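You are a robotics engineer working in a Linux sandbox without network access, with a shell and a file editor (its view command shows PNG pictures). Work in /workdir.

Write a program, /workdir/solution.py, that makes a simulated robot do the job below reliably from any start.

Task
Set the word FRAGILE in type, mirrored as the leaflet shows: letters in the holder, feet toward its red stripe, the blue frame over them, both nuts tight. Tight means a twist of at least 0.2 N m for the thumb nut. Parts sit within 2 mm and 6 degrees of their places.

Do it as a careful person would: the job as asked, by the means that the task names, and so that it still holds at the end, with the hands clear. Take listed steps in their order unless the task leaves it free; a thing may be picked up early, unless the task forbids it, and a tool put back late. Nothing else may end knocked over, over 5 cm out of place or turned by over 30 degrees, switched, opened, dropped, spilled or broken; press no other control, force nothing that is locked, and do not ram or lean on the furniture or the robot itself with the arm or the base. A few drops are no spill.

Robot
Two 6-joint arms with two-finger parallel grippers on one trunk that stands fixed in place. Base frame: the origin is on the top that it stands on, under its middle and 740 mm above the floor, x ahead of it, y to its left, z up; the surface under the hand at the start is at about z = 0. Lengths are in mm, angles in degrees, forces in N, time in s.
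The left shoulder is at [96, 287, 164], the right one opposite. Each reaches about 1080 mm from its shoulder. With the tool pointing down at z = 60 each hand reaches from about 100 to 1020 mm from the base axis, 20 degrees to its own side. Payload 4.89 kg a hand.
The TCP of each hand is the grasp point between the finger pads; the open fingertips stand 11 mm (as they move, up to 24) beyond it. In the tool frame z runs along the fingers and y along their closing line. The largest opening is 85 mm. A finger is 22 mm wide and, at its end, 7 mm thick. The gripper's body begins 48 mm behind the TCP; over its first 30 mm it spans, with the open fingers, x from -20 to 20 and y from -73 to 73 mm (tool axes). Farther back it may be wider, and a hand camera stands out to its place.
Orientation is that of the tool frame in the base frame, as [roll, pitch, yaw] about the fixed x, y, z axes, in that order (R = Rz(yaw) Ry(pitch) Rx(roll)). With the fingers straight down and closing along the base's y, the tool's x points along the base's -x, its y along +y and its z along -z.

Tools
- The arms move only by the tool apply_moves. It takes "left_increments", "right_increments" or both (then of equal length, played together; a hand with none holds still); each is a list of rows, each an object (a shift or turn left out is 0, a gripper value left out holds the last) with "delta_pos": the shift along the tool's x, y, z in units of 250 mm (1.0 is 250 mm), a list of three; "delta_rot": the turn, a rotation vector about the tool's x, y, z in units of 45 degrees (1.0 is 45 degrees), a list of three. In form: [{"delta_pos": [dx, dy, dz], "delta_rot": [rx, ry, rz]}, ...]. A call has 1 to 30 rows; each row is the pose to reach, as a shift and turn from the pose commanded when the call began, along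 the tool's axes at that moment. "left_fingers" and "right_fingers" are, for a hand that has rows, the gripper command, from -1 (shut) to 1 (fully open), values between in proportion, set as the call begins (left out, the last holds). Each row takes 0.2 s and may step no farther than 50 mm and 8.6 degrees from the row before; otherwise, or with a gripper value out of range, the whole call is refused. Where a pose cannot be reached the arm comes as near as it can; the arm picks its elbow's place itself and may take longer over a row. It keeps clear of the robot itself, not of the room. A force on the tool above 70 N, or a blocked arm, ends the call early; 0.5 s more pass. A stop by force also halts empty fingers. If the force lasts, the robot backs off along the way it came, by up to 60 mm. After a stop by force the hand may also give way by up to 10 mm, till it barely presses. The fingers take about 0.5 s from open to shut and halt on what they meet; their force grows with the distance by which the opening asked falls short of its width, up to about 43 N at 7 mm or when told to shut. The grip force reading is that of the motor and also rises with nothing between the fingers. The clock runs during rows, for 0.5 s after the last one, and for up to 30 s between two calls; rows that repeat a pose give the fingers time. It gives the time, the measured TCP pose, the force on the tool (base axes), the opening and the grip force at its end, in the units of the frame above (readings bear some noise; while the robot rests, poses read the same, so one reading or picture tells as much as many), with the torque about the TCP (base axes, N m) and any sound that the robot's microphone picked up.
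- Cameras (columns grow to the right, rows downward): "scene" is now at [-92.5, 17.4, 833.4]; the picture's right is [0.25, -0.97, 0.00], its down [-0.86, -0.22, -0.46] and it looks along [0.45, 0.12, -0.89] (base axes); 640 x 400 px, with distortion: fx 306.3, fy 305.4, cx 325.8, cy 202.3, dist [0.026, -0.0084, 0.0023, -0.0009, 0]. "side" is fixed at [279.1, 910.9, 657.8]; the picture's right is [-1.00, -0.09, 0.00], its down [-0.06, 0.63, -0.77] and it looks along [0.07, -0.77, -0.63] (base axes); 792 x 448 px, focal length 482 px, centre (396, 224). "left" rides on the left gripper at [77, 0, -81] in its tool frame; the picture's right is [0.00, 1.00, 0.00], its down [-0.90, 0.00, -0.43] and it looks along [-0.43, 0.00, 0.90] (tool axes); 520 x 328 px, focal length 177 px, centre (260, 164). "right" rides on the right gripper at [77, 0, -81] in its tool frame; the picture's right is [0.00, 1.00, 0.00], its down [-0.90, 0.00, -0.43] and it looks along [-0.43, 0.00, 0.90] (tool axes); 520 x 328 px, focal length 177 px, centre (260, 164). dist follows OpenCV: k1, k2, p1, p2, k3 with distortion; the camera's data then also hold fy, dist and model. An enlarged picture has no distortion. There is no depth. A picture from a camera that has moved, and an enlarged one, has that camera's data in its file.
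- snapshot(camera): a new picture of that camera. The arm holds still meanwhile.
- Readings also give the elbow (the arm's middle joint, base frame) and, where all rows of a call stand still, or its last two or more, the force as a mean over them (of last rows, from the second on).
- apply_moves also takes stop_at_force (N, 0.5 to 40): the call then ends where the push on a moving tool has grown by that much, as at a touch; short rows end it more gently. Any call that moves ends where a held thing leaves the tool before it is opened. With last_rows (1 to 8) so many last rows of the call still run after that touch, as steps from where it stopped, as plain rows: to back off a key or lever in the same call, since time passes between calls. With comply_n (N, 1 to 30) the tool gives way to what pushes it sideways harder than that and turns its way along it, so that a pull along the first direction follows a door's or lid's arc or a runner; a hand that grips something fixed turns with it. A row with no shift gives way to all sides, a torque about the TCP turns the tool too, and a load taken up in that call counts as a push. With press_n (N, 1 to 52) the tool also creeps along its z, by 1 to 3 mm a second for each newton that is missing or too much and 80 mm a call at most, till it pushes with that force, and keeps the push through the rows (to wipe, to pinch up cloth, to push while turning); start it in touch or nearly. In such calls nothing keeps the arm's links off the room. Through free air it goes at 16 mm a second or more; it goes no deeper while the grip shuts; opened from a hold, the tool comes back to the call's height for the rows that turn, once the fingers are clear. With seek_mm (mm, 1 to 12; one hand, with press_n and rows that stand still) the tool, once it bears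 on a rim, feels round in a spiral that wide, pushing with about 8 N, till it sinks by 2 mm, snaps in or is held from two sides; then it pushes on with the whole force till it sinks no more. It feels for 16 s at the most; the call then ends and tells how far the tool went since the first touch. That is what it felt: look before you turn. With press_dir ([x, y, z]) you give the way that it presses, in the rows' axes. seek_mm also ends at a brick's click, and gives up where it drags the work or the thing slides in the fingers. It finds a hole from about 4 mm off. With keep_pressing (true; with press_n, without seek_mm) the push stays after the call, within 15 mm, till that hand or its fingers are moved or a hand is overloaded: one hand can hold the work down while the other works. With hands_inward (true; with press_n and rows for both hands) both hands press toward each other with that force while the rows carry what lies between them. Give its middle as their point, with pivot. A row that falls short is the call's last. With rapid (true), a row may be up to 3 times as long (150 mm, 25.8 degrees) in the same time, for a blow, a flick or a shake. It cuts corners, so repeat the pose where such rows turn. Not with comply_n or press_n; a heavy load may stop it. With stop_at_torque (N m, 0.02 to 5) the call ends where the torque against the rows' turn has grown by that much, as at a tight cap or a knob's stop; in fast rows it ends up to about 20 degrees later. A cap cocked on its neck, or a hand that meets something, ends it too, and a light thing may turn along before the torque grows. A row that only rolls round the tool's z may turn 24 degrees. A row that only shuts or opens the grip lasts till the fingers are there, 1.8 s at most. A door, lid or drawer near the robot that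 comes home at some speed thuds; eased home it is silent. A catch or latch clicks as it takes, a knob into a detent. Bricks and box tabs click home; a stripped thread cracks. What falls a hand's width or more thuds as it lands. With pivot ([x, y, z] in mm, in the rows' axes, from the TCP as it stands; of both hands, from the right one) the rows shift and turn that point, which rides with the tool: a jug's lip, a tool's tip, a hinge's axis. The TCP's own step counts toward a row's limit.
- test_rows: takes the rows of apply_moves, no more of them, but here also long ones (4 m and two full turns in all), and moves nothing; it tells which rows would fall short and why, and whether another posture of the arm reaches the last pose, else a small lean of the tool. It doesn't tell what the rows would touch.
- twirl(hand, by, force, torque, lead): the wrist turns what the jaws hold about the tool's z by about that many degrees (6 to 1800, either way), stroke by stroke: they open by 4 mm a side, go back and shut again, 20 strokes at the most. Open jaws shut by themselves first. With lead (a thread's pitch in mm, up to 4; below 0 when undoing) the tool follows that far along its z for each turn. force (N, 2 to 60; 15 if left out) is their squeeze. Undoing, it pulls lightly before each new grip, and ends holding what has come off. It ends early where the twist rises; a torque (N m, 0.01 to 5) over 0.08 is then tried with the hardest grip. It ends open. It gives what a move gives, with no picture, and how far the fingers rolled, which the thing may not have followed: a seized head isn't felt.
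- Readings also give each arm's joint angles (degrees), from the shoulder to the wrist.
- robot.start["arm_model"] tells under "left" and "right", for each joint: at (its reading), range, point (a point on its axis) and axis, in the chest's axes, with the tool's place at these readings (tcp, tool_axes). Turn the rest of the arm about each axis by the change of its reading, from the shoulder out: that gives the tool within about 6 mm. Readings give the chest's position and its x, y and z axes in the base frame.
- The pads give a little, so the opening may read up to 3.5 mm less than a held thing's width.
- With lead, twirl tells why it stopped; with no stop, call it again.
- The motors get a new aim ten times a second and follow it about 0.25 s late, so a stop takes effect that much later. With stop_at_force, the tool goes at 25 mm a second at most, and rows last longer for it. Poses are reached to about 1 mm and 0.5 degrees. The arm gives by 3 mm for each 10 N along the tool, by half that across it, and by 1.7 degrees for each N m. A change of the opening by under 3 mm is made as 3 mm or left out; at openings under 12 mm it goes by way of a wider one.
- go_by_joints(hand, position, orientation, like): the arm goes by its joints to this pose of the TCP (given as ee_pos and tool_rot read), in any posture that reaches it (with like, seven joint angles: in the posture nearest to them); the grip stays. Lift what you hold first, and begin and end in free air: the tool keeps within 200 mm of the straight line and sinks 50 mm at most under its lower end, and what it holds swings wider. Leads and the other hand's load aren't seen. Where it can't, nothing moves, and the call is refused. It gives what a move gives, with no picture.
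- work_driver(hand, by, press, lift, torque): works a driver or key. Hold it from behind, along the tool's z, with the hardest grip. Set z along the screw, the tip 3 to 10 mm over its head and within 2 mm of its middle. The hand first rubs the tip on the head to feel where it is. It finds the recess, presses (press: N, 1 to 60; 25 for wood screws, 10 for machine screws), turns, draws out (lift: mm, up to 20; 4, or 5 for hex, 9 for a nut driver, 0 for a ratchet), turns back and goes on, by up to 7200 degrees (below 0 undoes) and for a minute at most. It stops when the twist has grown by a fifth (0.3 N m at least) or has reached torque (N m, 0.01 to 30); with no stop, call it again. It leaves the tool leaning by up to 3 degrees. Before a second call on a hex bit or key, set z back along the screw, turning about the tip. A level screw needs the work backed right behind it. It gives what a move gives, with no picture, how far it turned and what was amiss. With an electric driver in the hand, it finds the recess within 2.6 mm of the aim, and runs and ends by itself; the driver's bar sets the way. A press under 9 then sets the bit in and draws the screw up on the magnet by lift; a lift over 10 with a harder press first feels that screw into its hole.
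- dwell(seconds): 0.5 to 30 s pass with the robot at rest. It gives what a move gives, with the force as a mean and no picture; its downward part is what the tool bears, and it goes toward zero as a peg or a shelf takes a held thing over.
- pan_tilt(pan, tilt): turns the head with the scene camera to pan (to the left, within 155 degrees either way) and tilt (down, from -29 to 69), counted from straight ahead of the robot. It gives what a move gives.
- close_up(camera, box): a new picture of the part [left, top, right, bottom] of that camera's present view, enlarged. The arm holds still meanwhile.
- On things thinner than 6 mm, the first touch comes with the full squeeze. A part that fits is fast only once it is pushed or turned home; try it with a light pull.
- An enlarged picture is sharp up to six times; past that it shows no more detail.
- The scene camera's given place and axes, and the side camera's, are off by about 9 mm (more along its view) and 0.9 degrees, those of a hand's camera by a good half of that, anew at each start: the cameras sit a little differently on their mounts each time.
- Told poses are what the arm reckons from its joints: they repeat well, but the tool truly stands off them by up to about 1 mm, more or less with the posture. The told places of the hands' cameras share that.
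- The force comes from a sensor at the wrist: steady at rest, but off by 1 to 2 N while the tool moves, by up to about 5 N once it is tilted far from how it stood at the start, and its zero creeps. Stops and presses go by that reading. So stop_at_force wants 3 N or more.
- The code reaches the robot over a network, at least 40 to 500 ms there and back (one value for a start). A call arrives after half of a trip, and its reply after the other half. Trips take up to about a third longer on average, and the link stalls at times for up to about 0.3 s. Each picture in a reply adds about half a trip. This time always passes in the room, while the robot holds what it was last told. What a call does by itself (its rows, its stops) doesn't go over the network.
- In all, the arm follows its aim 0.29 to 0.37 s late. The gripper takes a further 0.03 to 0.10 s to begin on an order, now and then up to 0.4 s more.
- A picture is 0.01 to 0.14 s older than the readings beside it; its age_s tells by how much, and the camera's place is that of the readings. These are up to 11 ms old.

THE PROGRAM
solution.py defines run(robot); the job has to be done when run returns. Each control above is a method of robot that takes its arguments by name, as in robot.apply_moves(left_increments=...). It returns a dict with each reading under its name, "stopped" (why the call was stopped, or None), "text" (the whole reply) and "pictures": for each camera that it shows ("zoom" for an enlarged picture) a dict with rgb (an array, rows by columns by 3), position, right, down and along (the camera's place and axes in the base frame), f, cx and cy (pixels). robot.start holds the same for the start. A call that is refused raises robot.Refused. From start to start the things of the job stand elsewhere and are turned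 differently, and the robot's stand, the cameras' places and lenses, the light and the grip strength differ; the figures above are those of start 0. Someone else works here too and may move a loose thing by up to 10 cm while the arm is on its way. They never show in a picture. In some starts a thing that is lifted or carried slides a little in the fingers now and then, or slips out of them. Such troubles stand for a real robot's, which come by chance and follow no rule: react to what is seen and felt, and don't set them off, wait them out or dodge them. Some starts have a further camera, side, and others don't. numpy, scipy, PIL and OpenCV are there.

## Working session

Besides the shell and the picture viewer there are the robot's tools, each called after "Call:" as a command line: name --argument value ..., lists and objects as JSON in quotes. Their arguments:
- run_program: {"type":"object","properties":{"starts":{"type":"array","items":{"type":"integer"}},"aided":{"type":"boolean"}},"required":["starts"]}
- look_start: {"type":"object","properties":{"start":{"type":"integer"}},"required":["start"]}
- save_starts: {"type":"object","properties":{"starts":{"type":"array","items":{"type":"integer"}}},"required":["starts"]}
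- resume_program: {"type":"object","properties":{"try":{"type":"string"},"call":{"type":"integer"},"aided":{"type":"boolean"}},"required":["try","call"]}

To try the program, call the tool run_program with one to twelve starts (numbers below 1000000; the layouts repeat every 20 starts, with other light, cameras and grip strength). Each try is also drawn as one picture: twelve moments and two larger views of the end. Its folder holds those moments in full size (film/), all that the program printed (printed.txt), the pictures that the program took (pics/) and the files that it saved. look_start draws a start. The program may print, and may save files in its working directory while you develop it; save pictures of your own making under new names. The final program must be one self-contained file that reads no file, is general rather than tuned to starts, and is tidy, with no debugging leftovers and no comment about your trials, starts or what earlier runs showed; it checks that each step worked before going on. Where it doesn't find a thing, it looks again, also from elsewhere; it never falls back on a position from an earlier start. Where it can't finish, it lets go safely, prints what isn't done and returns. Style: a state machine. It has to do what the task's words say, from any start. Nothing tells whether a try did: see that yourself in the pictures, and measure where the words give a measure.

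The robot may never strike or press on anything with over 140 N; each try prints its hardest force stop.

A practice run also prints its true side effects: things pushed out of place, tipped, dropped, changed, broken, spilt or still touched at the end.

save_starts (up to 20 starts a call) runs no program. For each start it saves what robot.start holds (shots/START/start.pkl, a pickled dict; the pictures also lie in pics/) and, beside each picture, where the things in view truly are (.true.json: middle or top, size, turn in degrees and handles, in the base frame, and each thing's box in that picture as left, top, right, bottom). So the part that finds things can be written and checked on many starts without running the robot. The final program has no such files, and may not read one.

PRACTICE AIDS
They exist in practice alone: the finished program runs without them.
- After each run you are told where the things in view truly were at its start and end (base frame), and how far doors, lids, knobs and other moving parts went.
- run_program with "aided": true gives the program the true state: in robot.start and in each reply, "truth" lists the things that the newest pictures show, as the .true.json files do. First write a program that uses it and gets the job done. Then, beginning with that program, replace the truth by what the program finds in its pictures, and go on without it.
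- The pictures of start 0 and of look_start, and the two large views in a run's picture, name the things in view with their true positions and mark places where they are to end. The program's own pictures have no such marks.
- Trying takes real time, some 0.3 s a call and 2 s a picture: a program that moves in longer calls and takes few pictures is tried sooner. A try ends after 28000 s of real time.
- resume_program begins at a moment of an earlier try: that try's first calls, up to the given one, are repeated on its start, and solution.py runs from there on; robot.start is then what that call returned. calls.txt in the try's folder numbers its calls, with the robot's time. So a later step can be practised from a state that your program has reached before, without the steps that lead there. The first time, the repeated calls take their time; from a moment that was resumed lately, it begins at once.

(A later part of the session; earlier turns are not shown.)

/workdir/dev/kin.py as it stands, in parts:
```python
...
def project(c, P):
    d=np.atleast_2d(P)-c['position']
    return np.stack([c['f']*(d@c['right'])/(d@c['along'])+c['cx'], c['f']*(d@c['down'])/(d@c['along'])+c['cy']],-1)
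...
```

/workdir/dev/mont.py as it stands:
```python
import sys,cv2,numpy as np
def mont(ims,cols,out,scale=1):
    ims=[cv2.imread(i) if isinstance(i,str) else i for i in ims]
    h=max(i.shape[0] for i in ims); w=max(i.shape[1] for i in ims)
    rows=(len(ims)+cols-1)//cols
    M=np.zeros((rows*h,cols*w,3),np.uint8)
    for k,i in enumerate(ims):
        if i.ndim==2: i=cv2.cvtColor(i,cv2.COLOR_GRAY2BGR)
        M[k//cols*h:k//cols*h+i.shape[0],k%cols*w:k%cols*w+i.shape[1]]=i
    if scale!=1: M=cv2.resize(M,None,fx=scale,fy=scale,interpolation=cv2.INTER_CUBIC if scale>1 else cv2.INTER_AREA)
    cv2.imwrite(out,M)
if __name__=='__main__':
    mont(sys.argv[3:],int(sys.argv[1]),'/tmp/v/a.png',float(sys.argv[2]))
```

Call:
run_program --starts '[21,22,26,28,30,39]' --aided true

```text
start 21: the program ran to its end; ended at 10 s after 13 calls; force stops 0; side effects: none; picture: runs/010_start21/film.png
truly, at the start (base frame, mm): type holder middle [389.0, 22.0, 20.0], turned -72.0 degrees; letter g type middle [272.0, 30.0, 18.0], turned -32.0 degrees; letter e type middle [434.0, 427.0, 22.0], turned 19.0 degrees; letter i type middle [373.0, 371.0, 24.0], turned -30.0 degrees; letter r type middle [360.0, 298.0, 24.0], turned 142.0 degrees; letter f type middle [289.0, 462.0, 18.0], turned -83.0 degrees; letter l type middle [531.0, 332.0, 18.0], turned 34.0 degrees; letter a type middle [347.0, 196.0, 10.0], turned 111.0 degrees; clamp frame middle [378.0, -185.0, 22.0], turned 0.0 degrees; thumb nut middle [338.0, -270.0, 13.0], turned 90.0 degrees; thumb nut middle [412.0, -248.0, 13.0], turned -61.0 degrees; type leaflet middle [623.0, 40.0, 133.0], turned -90.0 degrees; letter p type middle [426.0, 263.0, 24.0], turned -87.0 degrees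; clamp board middle [378.0, -225.0, 9.0], turned -90.0 degrees; type board middle [365.0, 320.0, 3.0], turned -89.0 degrees; letter t type middle [304.0, 377.0, 24.0], turned -92.0 degrees
truly, at the end (base frame, mm): type holder middle [389.0, 22.0, 20.0], turned -72.0 degrees; letter g type middle [272.0, 30.0, 18.0], turned -32.0 degrees; letter e type middle [434.0, 427.0, 22.0], turned 19.0 degrees; letter i type middle [373.0, 371.0, 24.0], turned -30.0 degrees; letter r type middle [360.0, 298.0, 24.0], turned 142.0 degrees; letter f type middle [289.0, 462.0, 18.0], turned -83.0 degrees; letter l type middle [531.0, 332.0, 18.0], turned 34.0 degrees; letter a type middle [347.0, 196.0, 10.0], turned 111.0 degrees; clamp frame middle [378.0, -185.0, 22.0], turned 0.0 degrees; thumb nut middle [338.0, -270.0, 13.0], turned 90.0 degrees; thumb nut middle [412.0, -248.0, 13.0], turned -61.0 degrees
241.8 [4 3] 8 16 13 00:05:10

start 22: the program ran to its end; ended at 12 s after 15 calls; force stops 0; side effects: none; picture: runs/010_start22/film.png
truly, at the start (base frame, mm): type holder middle [296.0, 16.0, 20.0], turned -89.0 degrees; letter g type middle [277.0, 264.0, 24.0], turned 146.0 degrees; letter e type middle [191.0, 51.0, 18.0], turned -89.0 degrees; letter i type middle [328.0, 373.0, 24.0], turned -85.0 degrees; letter r type middle [328.0, 315.0, 24.0], turned -92.0 degrees; letter f type middle [188.0, 176.0, 18.0], turned -58.0 degrees; letter l type middle [377.0, 92.0, 18.0], turned 97.0 degrees; letter a type middle [324.0, 435.0, 10.0], turned -117.0 degrees; clamp frame middle [328.0, -185.0, 22.0], turned 0.0 degrees; thumb nut middle [366.0, -261.0, 13.0], turned 59.0 degrees; thumb nut middle [284.0, -315.0,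 10.0], turned 171.0 degrees; type leaflet middle [573.0, 40.0, 133.0], turned -90.0 degrees; clamp board middle [328.0, -225.0, 9.0], turned -90.0 degrees; letter p type middle [388.0, 257.0, 24.0], turned -88.0 degrees; type board middle [328.0, 315.0, 3.0], turned -90.0 degrees; letter t type middle [268.0, 373.0, 24.0], turned -93.0 degrees
truly, at the end (base frame, mm): type holder middle [296.0, 16.0, 20.0], turned -89.0 degrees; letter g type middle [277.0, 264.0, 24.0], turned 146.0 degrees; letter e type middle [191.0, 51.0, 18.0], turned -89.0 degrees; letter i type middle [328.0, 373.0, 24.0], turned -85.0 degrees; letter r type middle [328.0, 315.0, 24.0], turned -92.0 degrees; letter f type middle [188.0, 176.0, 18.0], turned -58.0 degrees; letter l type middle [377.0, 92.0, 18.0], turned 97.0 degrees; letter a type middle [324.0, 435.0, 10.0], turned -117.0 degrees; clamp frame middle [328.0, -185.0, 22.0], turned 0.0 degrees; thumb nut middle [366.0, -261.0, 13.0], turned 59.0 degrees; thumb nut middle [284.0, -315.0, 10.0], turned 171.0 degrees
242.7 [4 3] 10 15 17 00:05:13

start 26: the program ran to its end; ended at 10 s after 14 calls; force stops 0; side effects: none; picture: runs/010_start26/film.png
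truly, at the start (base frame, mm): type holder middle [380.0, -24.0, 20.0], turned 87.0 degrees; letter g type middle [321.0, 395.0, 10.0], turned -85.0 degrees; letter e type middle [122.0, 140.0, 18.0], turned 48.0 degrees; letter i type middle [378.0, 323.0, 24.0], turned -85.0 degrees; letter r type middle [375.0, 253.0, 24.0], turned -109.0 degrees; letter f type middle [468.0, 264.0, 24.0], turned 180.0 degrees; letter l type middle [582.0, 266.0, 18.0], turned -104.0 degrees; letter a type middle [234.0, 134.0, 18.0], turned 100.0 degrees; clamp frame middle [358.0, -236.0, 22.0], turned -2.0 degrees; thumb nut middle [346.0, -311.0, 13.0], turned 42.0 degrees; thumb nut middle [395.0, -346.0, 13.0], turned 87.0 degrees; letter p type middle [438.0, 207.0, 24.0], turned -88.0 degrees; type leaflet middle [611.0, -20.0, 133.0], turned -92.0 degrees; type board middle [378.0, 265.0, 3.0], turned -90.0 degrees; letter t type middle [318.0, 323.0, 24.0], turned -93.0 degrees; clamp board middle [356.0, -276.0, 9.0], turned -92.0 degrees
truly, at the end (base frame, mm): type holder middle [380.0, -24.0, 20.0], turned 87.0 degrees; letter g type middle [321.0, 395.0, 10.0], turned -85.0 degrees; letter e type middle [122.0, 140.0, 18.0], turned 48.0 degrees; letter i type middle [378.0, 323.0, 24.0], turned -85.0 degrees; letter r type middle [375.0, 253.0, 24.0], turned -109.0 degrees; letter f type middle [468.0, 264.0, 24.0], turned 180.0 degrees; letter l type middle [582.0, 266.0, 18.0], turned -104.0 degrees; letter a type middle [234.0, 134.0, 18.0], turned 100.0 degrees; clamp frame middle [358.0, -236.0, 22.0], turned -2.0 degrees; thumb nut middle [346.0, -311.0, 13.0], turned 42.0 degrees; thumb nut middle [395.0, -346.0, 13.0], turned 87.0 degrees
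268.2 [4 3] 9 17 13 00:05:11

start 28: the program ran to its end; ended at 16 s after 15 calls; force stops 0; side effects: none; picture: runs/010_start28/film.png
truly, at the start (base frame, mm): type holder middle [338.0, 83.0, 20.0], turned -87.0 degrees; letter g type middle [124.0, 261.0, 18.0], turned 157.0 degrees; letter e type middle [429.0, 188.0, 18.0], turned -86.0 degrees; letter i type middle [333.0, 427.0, 24.0], turned -91.0 degrees; letter r type middle [331.0, 344.0, 24.0], turned 0.0 degrees; letter f type middle [393.0, 449.0, 24.0], turned 89.0 degrees; letter l type middle [229.0, 134.0, 18.0], turned -178.0 degrees; letter a type middle [184.0, 271.0, 10.0], turned -175.0 degrees; clamp frame middle [328.0, -135.0, 22.0], turned 0.0 degrees; thumb nut middle [326.0, -273.0, 7.0], turned -62.0 degrees; thumb nut middle [324.0, -190.0, 13.0], turned -175.0 degrees; type leaflet middle [573.0, 90.0, 133.0], turned -90.0 degrees; clamp board middle [328.0, -175.0, 9.0], turned -90.0 degrees; mailer leaflet middle [568.0, 925.0, 133.0], turned -90.0 degrees; letter t type middle [273.0, 434.0, 24.0], turned -99.0 degrees
truly, at the end (base frame, mm): type holder middle [338.0, 83.0, 20.0], turned -87.0 degrees; letter g type middle [124.0, 261.0, 18.0], turned 157.0 degrees; letter e type middle [429.0, 188.0, 18.0], turned -86.0 degrees; letter i type middle [333.0, 427.0, 24.0], turned -91.0 degrees; letter r type middle [331.0, 344.0, 24.0], turned 0.0 degrees; letter f type middle [393.0, 449.0, 24.0], turned 89.0 degrees; letter l type middle [229.0, 134.0, 18.0], turned -178.0 degrees; letter a type middle [184.0, 271.0, 10.0], turned -175.0 degrees; clamp frame middle [328.0, -135.0, 22.0], turned 0.0 degrees; thumb nut middle [326.0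, -273.0, 7.0], turned -62.0 degrees; thumb nut middle [324.0, -190.0, 13.0], turned -175.0 degrees
243.2 [4 3] 10 14 27 00:05:48

start 30: the program ran to its end; ended at 14 s after 16 calls; force stops 0; side effects: none; picture: runs/010_start30/film.png
truly, at the start (base frame, mm): type holder middle [351.0, 51.0, 20.0], turned 5.0 degrees; letter g type middle [496.0, 437.0, 21.0], turned -103.0 degrees; letter e type middle [203.0, 171.0, 18.0], turned -156.0 degrees; letter i type middle [413.0, 419.0, 24.0], turned -76.0 degrees; letter r type middle [378.0, 365.0, 24.0], turned -92.0 degrees; letter f type middle [223.0, 463.0, 18.0], turned 97.0 degrees; letter l type middle [254.0, 450.0, 16.0], turned -7.0 degrees; letter a type middle [476.0, 492.0, 18.0], turned -89.0 degrees; clamp frame middle [386.0, -130.0, 22.0], turned 0.0 degrees; thumb nut middle [425.0, -261.0, 10.0], turned -52.0 degrees; thumb nut middle [376.0, -231.0, 13.0], turned -18.0 degrees; letter t type middle [318.0, 423.0, 24.0], turned -93.0 degrees; letter p type middle [438.0, 307.0, 24.0], turned -88.0 degrees; type board middle [378.0, 365.0, 3.0], turned -90.0 degrees; type leaflet middle [631.0, 96.0, 133.0], turned -90.0 degrees; clamp board middle [386.0, -170.0, 9.0], turned -90.0 degrees
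truly, at the end (base frame, mm): type holder middle [351.0, 51.0, 20.0], turned 5.0 degrees; letter g type middle [496.0, 437.0, 21.0], turned -103.0 degrees; letter e type middle [203.0, 171.0, 18.0], turned -156.0 degrees; letter i type middle [413.0, 419.0, 24.0], turned -76.0 degrees; letter r type middle [378.0, 365.0, 24.0], turned -92.0 degrees; letter f type middle [223.0, 463.0, 18.0], turned 97.0 degrees; letter l type middle [254.0, 450.0, 16.0], turned -7.0 degrees; letter a type middle [476.0, 492.0, 18.0], turned -89.0 degrees; clamp frame middle [386.0, -130.0, 22.0], turned 0.0 degrees; thumb nut middle [425.0, -261.0, 10.0], turned -52.0 degrees; thumb nut middle [376.0, -231.0, 13.0], turned -18.0 degrees
286.8 [4 4] 11 15 22 00:05:41

start 39: the program ran to its end; ended at 12 s after 15 calls; force stops 0; side effects: none; picture: runs/010_start39/film.png
truly, at the start (base frame, mm): type holder middle [331.0, 83.0, 20.0], turned 136.0 degrees; letter g type middle [494.0, 378.0, 18.0], turned -61.0 degrees; letter e type middle [439.0, 502.0, 18.0], turned -151.0 degrees; letter i type middle [317.0, 414.0, 24.0], turned 3.0 degrees; letter r type middle [353.0, 363.0, 24.0], turned 115.0 degrees; letter f type middle [174.0, 132.0, 18.0], turned -54.0 degrees; letter l type middle [407.0, 246.0, 18.0], turned 91.0 degrees; letter a type middle [170.0, 392.0, 18.0], turned -135.0 degrees; clamp frame middle [328.0, -129.0, 22.0], turned 0.0 degrees; thumb nut middle [342.0, -241.0, 13.0], turned 19.0 degrees; thumb nut middle [292.0, -274.0, 7.0], turned 96.0 degrees; type leaflet middle [572.0, 98.0, 133.0], turned -89.0 degrees; letter p type middle [388.0, 307.0, 24.0], turned -88.0 degrees; letter t type middle [268.0, 423.0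, 24.0], turned -93.0 degrees; type board middle [328.0, 365.0, 3.0], turned -90.0 degrees; clamp board middle [328.0, -169.0, 9.0], turned -90.0 degrees
truly, at the end (base frame, mm): type holder middle [331.0, 83.0, 20.0], turned 136.0 degrees; letter g type middle [494.0, 378.0, 18.0], turned -61.0 degrees; letter e type middle [439.0, 502.0, 18.0], turned -151.0 degrees; letter i type middle [317.0, 414.0, 24.0], turned 3.0 degrees; letter r type middle [353.0, 363.0, 24.0], turned 115.0 degrees; letter f type middle [174.0, 132.0, 18.0], turned -54.0 degrees; letter l type middle [407.0, 246.0, 18.0], turned 91.0 degrees; letter a type middle [170.0, 392.0, 18.0], turned -135.0 degrees; clamp frame middle [328.0, -129.0, 22.0], turned 0.0 degrees; thumb nut middle [342.0, -241.0, 13.0], turned 19.0 degrees; thumb nut middle [292.0, -274.0, 7.0], turned 96.0 degrees
272.7 [4 3] 10 15 20 00:05:16
```

```bash
cd /workdir/runs; tail -n 2 01*_start*/printed.txt
```

```text
==> 010_start21/printed.txt <==
241.8 [4 3] 8 16 13 00:05:10

==> 010_start22/printed.txt <==
242.7 [4 3] 10 15 17 00:05:13

==> 010_start26/printed.txt <==
268.2 [4 3] 9 17 13 00:05:11

==> 010_start28/printed.txt <==
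243.2 [4 3] 10 14 27 00:05:48

==> 010_start30/printed.txt <==
286.8 [4 4] 11 15 22 00:05:41

==> 010_start39/printed.txt <==
272.7 [4 3] 10 15 20 00:05:16
```

```bash
cd /workdir/dev; python3 -c "
import pickle,cv2,numpy as np,glob
from mont import mont
from kin import *
ims=[];mids=[]
for f in sorted(glob.glob('../runs/010*/scene.pkl')):
    d=pickle.load(open(f,'rb')); mids.append(d['mid']['rgb'][...,::-1])
    t=[t for t in d['truth'] if t['name']=='type board'][0]
    c=min(d['tiles'],key=lambda c:np.abs((project(c,t['centre'])[0]-[320,200])/[320,200]).max())
    im=cv2.GaussianBlur(c['rgb'].astype(np.float32),(0,0),1)+3; L=np.log(im)
    a=L[...,0]-L[...,1]; b=L[...,1]-L[...,2]
    ims.append(c['rgb'][...,::-1]); ims.append(np.clip(128+a*250,0,255).astype(np.uint8)); ims.append(np.clip(128+(a-0.5*b)*400,0,255).astype(np.uint8))
mont(ims[:3]+ims[6:9]+ims[12:18],3,'/tmp/v/a.png',0.8); mont(mids,3,'/tmp/v/b.png',0.8)
"
```

```text
Traceback (most recent call last):
  File "<string>", line 8, in <module>
    t=[t for t in d['truth'] if t['name']=='type board'][0]
      ~~~~~~~~~~~~~~~~~~~~~~~~~~~~~~~~~~~~~~~~~~~~~~~~~~^^^
IndexError: list index out of range
```

View /tmp/v/a.png

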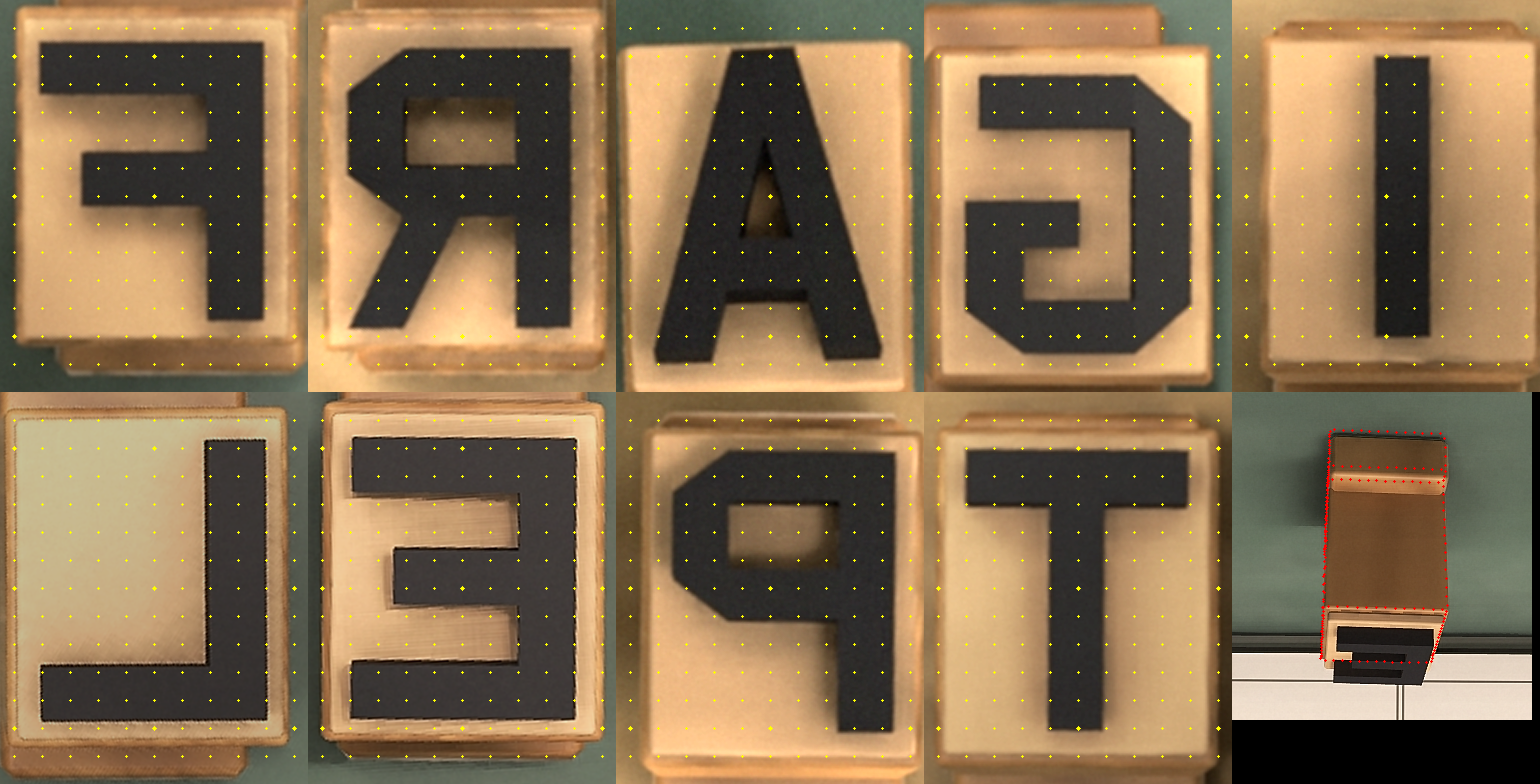

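View /tmp/v/b.png

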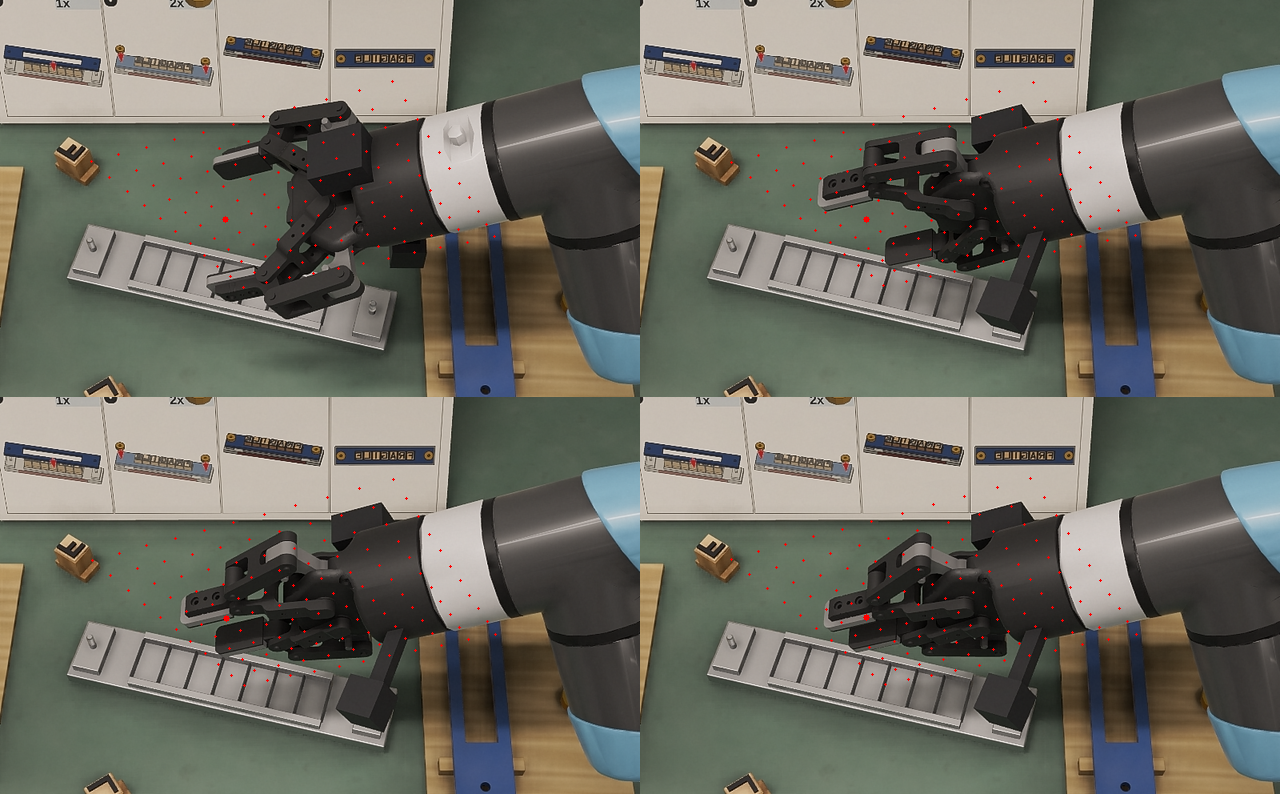

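```bash
cd /workdir/dev; cat > truth.py <<'E'
import json,glob
def truth(start):
    th={}
    for f in glob.glob(f'/workdir/shots/{start%20}/pics/*.true.json'):
        for t in json.load(open(f))['things']: th[(t['name'],tuple(t['centre']))]=t
    return list(th.values())
E
rm /tmp/v/a.png /tmp/v/b.png; python3 -c "
import pickle,cv2,numpy as np,glob
from mont import mont
from kin import *
from truth import truth
ims=[];mids=[]
for f in sorted(glob.glob('../runs/010*/scene.pkl')):
    d=pickle.load(open(f,'rb')); mids.append(d['mid']['rgb'][...,::-1])
    t=[t for t in truth(int(f.split('start')[1].split('/')[0])) if t['name']=='type board'][0]
    c=min(d['tiles'],key=lambda c:np.abs((project(c,t['centre'])[0]-[320,200])/[320,200]).max())
    im=cv2.GaussianBlur(c['rgb'].astype(np.float32),(0,0),1)+3; L=np.log(im)
    a=L[...,0]-L[...,1]; b=L[...,1]-L[...,2]
    ims.append(c['rgb'][...,::-1]); ims.append(np.clip(128+a*250,0,255).astype(np.uint8)); ims.append(np.clip(128+(a-0.5*b)*400,0,255).astype(np.uint8))
mont(ims[:3]+ims[6:9]+ims[12:18],3,'/tmp/v/a.png',0.7); mont(mids,3,'/tmp/v/b.png',0.7)
"
```

```text
(no output)
```

View /tmp/v/a.png

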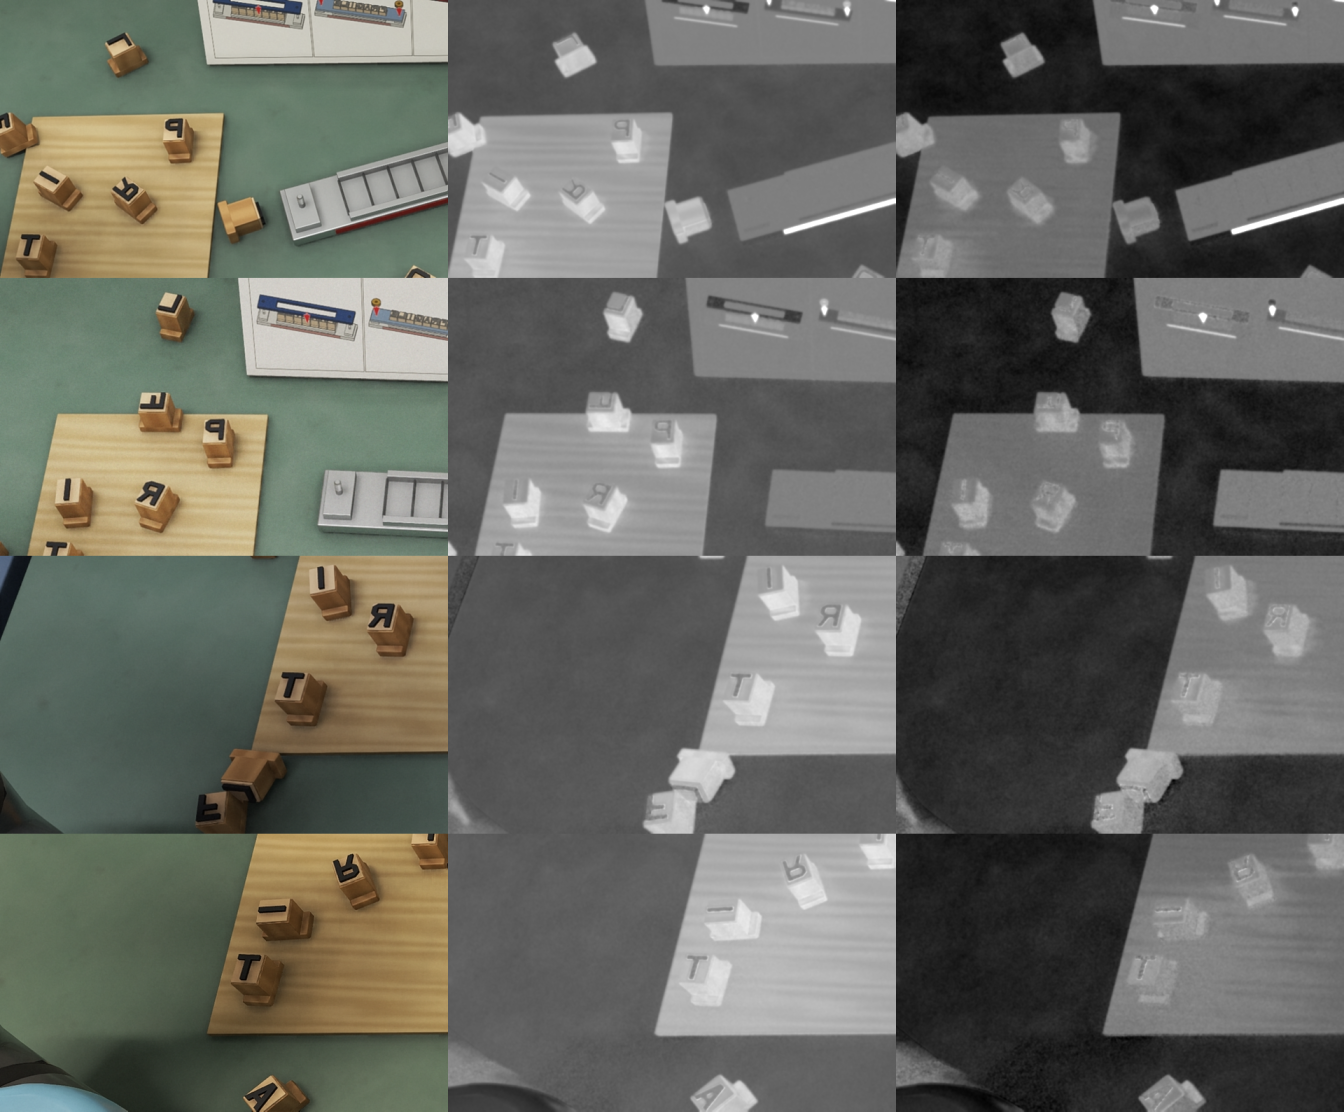

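View /tmp/v/b.png

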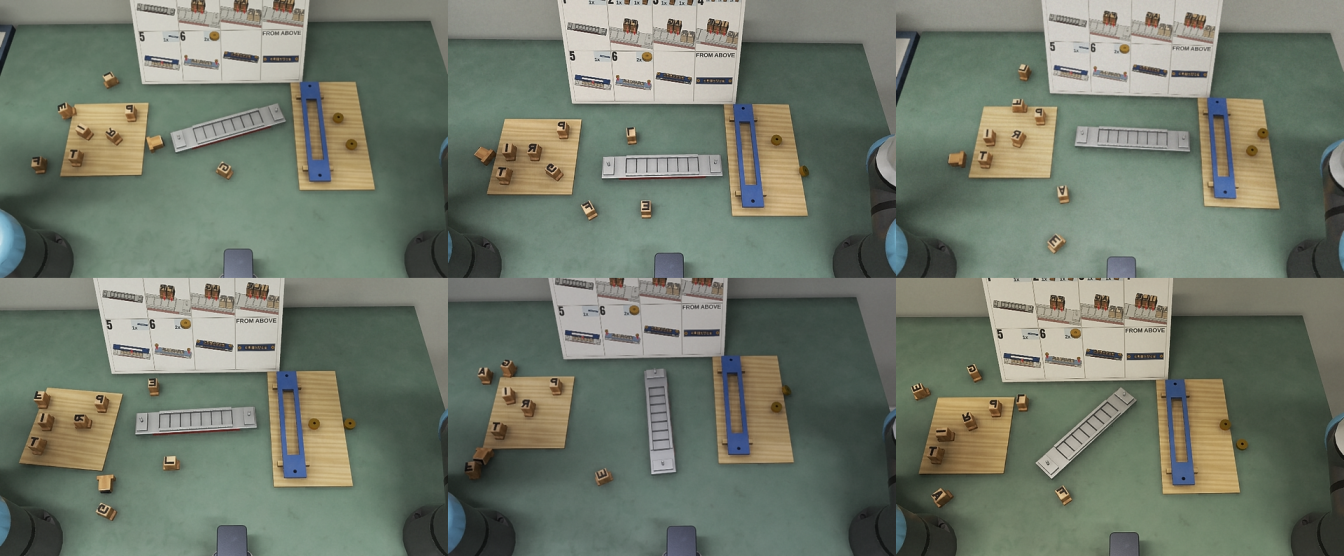

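```bash
cd /workdir; ls; ls dev dev/parts runs; cat dev/kin.py
```

```text
dev
pics
runs
shots
solution.py
start0
dev:
base.py
g1.py
g2.py
g3.py
geo.py
kin.py
mont.py
ortho.py
parts
truth.py

dev/parts:

runs:
002_start0
003_start0
005_start0
006_start0
007_start2
008_start0
009_start0
010_start21
010_start22
010_start26
010_start28
010_start30
010_start39
import numpy as np, cv2, pickle
from scipy.spatial.transform import Rotation

UP = np.array([0.0, 0.0, 1.0])

def turn(axis, degrees):
    T = np.eye(4)
    T[:3, :3] = Rotation.from_rotvec(np.radians(degrees) * unit(axis)).as_matrix()
    return T
def shift(x=0.0, y=0.0, z=0.0):
    T = np.eye(4)
    T[:3, 3] = x, y, z
    return T
def unit(v):
    v = np.asarray(v, float)
    return v / np.maximum(np.linalg.norm(v, axis=-1, keepdims=True), 1e-12)
def frame(x, z, origin):
    z = unit(z); y = unit(np.cross(z, x)); T = np.eye(4)
    T[:3] = np.column_stack([np.cross(y, z), y, z, origin]); return T
def apply(T, P): return np.asarray(P) @ T[:3, :3].T + T[:3, 3]
inv = np.linalg.inv
def rotvec(T): return Rotation.from_matrix(T[:3, :3]).as_rotvec(degrees=True)
def down(p, yaw): return shift(*p) @ turn(UP, yaw) @ turn([0, 1, 0], 180)

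class Arm:
    def __init__(s, bot, name):
        s.bot, s.name = bot, name
        s.side = 1 if name == 'right' else -1
        s.base = np.array(bot.r.start['arm_model'][name]['point'][0]) + bot.r.start['chest position']
    @property
    def pose(s):
        T = shift(*s.bot.last[s.name + '_ee_pos'])
        T[:3, :3] = Rotation.from_euler('xyz', s.bot.last[s.name + '_tool_rot'], degrees=True).as_matrix()
        return T
    def plane(s, p, z):
        w = p - 242 * z - s.base
        r = np.hypot(*w[:2])
        h = np.arctan2(w[1], w[0]) - s.side * np.arcsin(min(134 / r, 1))
        d = np.array([np.cos(h), np.sin(h), 0]); l = np.cross(UP, d)
        return h, d, l, unit(np.cross(z, l))
    def roll(s, T):
        u = s.plane(T[:3, 3], T[:3, 2])[3]
        return np.degrees(np.arctan2(u @ T[:3, 1], -u @ T[:3, 0]))
    def rolled(s, p, z, roll):
        return frame(-s.plane(p, z)[3], z, p) @ turn(UP, roll)
    def path(s, A, B, arc=False, step=45):
        a, b = A[:3, 3], B[:3, 3]; ra, rb = s.roll(A), s.roll(B)
        ca, cb = (np.log(complex(*(p - s.base)[:2])) for p in (a, b))
        def at(t):
            p = a + t * (b - a)
            if arc:
                c = np.exp(ca + t * (cb - ca)); p[:2] = s.base[:2] + [c.real, c.imag]
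            return s.rolled(p, unit(A[:3, 2] + t * (B[:3, 2] - A[:3, 2])), ra + t * (rb - ra))
        ts = np.linspace(0, 1, 25); P = [at(t) for t in ts]
        cost = np.cumsum([0] + [max(np.linalg.norm((q - p)[:3, 3]) / step, np.linalg.norm(rotvec(inv(p) @ q)) / 7.8, 1e-6) for p, q in zip(P, P[1:])])
        n = int(np.ceil(cost[-1]))
        return [at(t) for t in np.interp(np.arange(1, n + 1) / n * cost[-1], cost, ts)]
    def rows(s, poses):
        D = [inv(s.pose) @ T for T in poses]
        return [dict(delta_pos=list(T[:3, 3] / 250), delta_rot=list(rotvec(T) / 45)) for T in D]
    def follow(s, poses, fingers=None, **kw):
        for i in range(0, len(poses), 20):
            a = {s.name + '_increments': s.rows(poses[i:i + 20])}
            if fingers is not None: a[s.name + '_fingers'] = fingers / 42.5 - 1
            s.bot.last = s.bot.r.apply_moves(**a, **kw)
            if s.bot.last['stopped']: print('STOP', s.bot.last['stopped']); break
        return s.bot.last
    def go(s, T, arc=False, step=45, **kw): return s.follow(s.path(s.pose, T, arc, step), **kw)
    def test(s, poses): return s.bot.r.test_rows(**{s.name + '_increments': s.rows(poses)})['text']
    def rise(s, z):
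        T = s.pose; T[2, 3] = max(z, T[2, 3]); s.go(T)
    def over(s, T, z=360):
        s.rise(z); U = T.copy(); U[2, 3] = max(z, T[2, 3]); s.go(U, arc=True); s.go(T)
    def park(s, heading=150):
        h = np.radians(-s.side * heading); d = np.array([np.cos(h), np.sin(h), 0])
        p = s.base + 380 * d + s.side * 134 * np.cross(UP, d); p[2] = 360
        s.over(s.rolled(p, -UP, 0))
class Bot:
    def __init__(s, robot):
        s.r = robot; s.last = robot.start; s.left = Arm(s, 'left'); s.right = Arm(s, 'right')
    def zoom(s, cam, u, v, k):
        H, W = s.r.start['pictures'][cam]['rgb'].shape[:2]; w, h = W / k, H / k
        u = np.clip(u - w / 2, 0, W - w); v = np.clip(v - h / 2, 0, H - h)
        return s.r.close_up(camera=cam, box=[float(u), float(v), float(u + w), float(v + h)])['pictures']['zoom']
    def snap(s, cam): return s.r.snapshot(camera=cam)['pictures'][cam]
def project(c, P):
    d=np.atleast_2d(P)-c['position']
    return np.stack([c['f']*(d@c['right'])/(d@c['along'])+c['cx'], c['f']*(d@c['down'])/(d@c['along'])+c['cy']],-1)
def lookpose(target,yaw,dist,ang,tilt=0):
    T=down([0,0,0],yaw)@turn([0,1,0],tilt); a=np.radians(ang)
    T[:3,3]=np.array(target,float)-T[:3,:3]@(np.array([77.,0,-81])+dist*np.array([-np.sin(a),0,np.cos(a)]))
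    return T
def shot(b,arm,target,k,tag):
    T=arm.pose; q=apply(inv(T),target)-[77,0,-81]; d=q@[-.432,0,.902]
    z=b.zoom(arm.name,260+177*q[1]/d,164+177*(q@[-.902,0,-.432])/d,k)
    return dict(tag=tag,pic=z,pos=b.last[arm.name+'_ee_pos'],rot=b.last[arm.name+'_tool_rot'],hand=arm.name)
```

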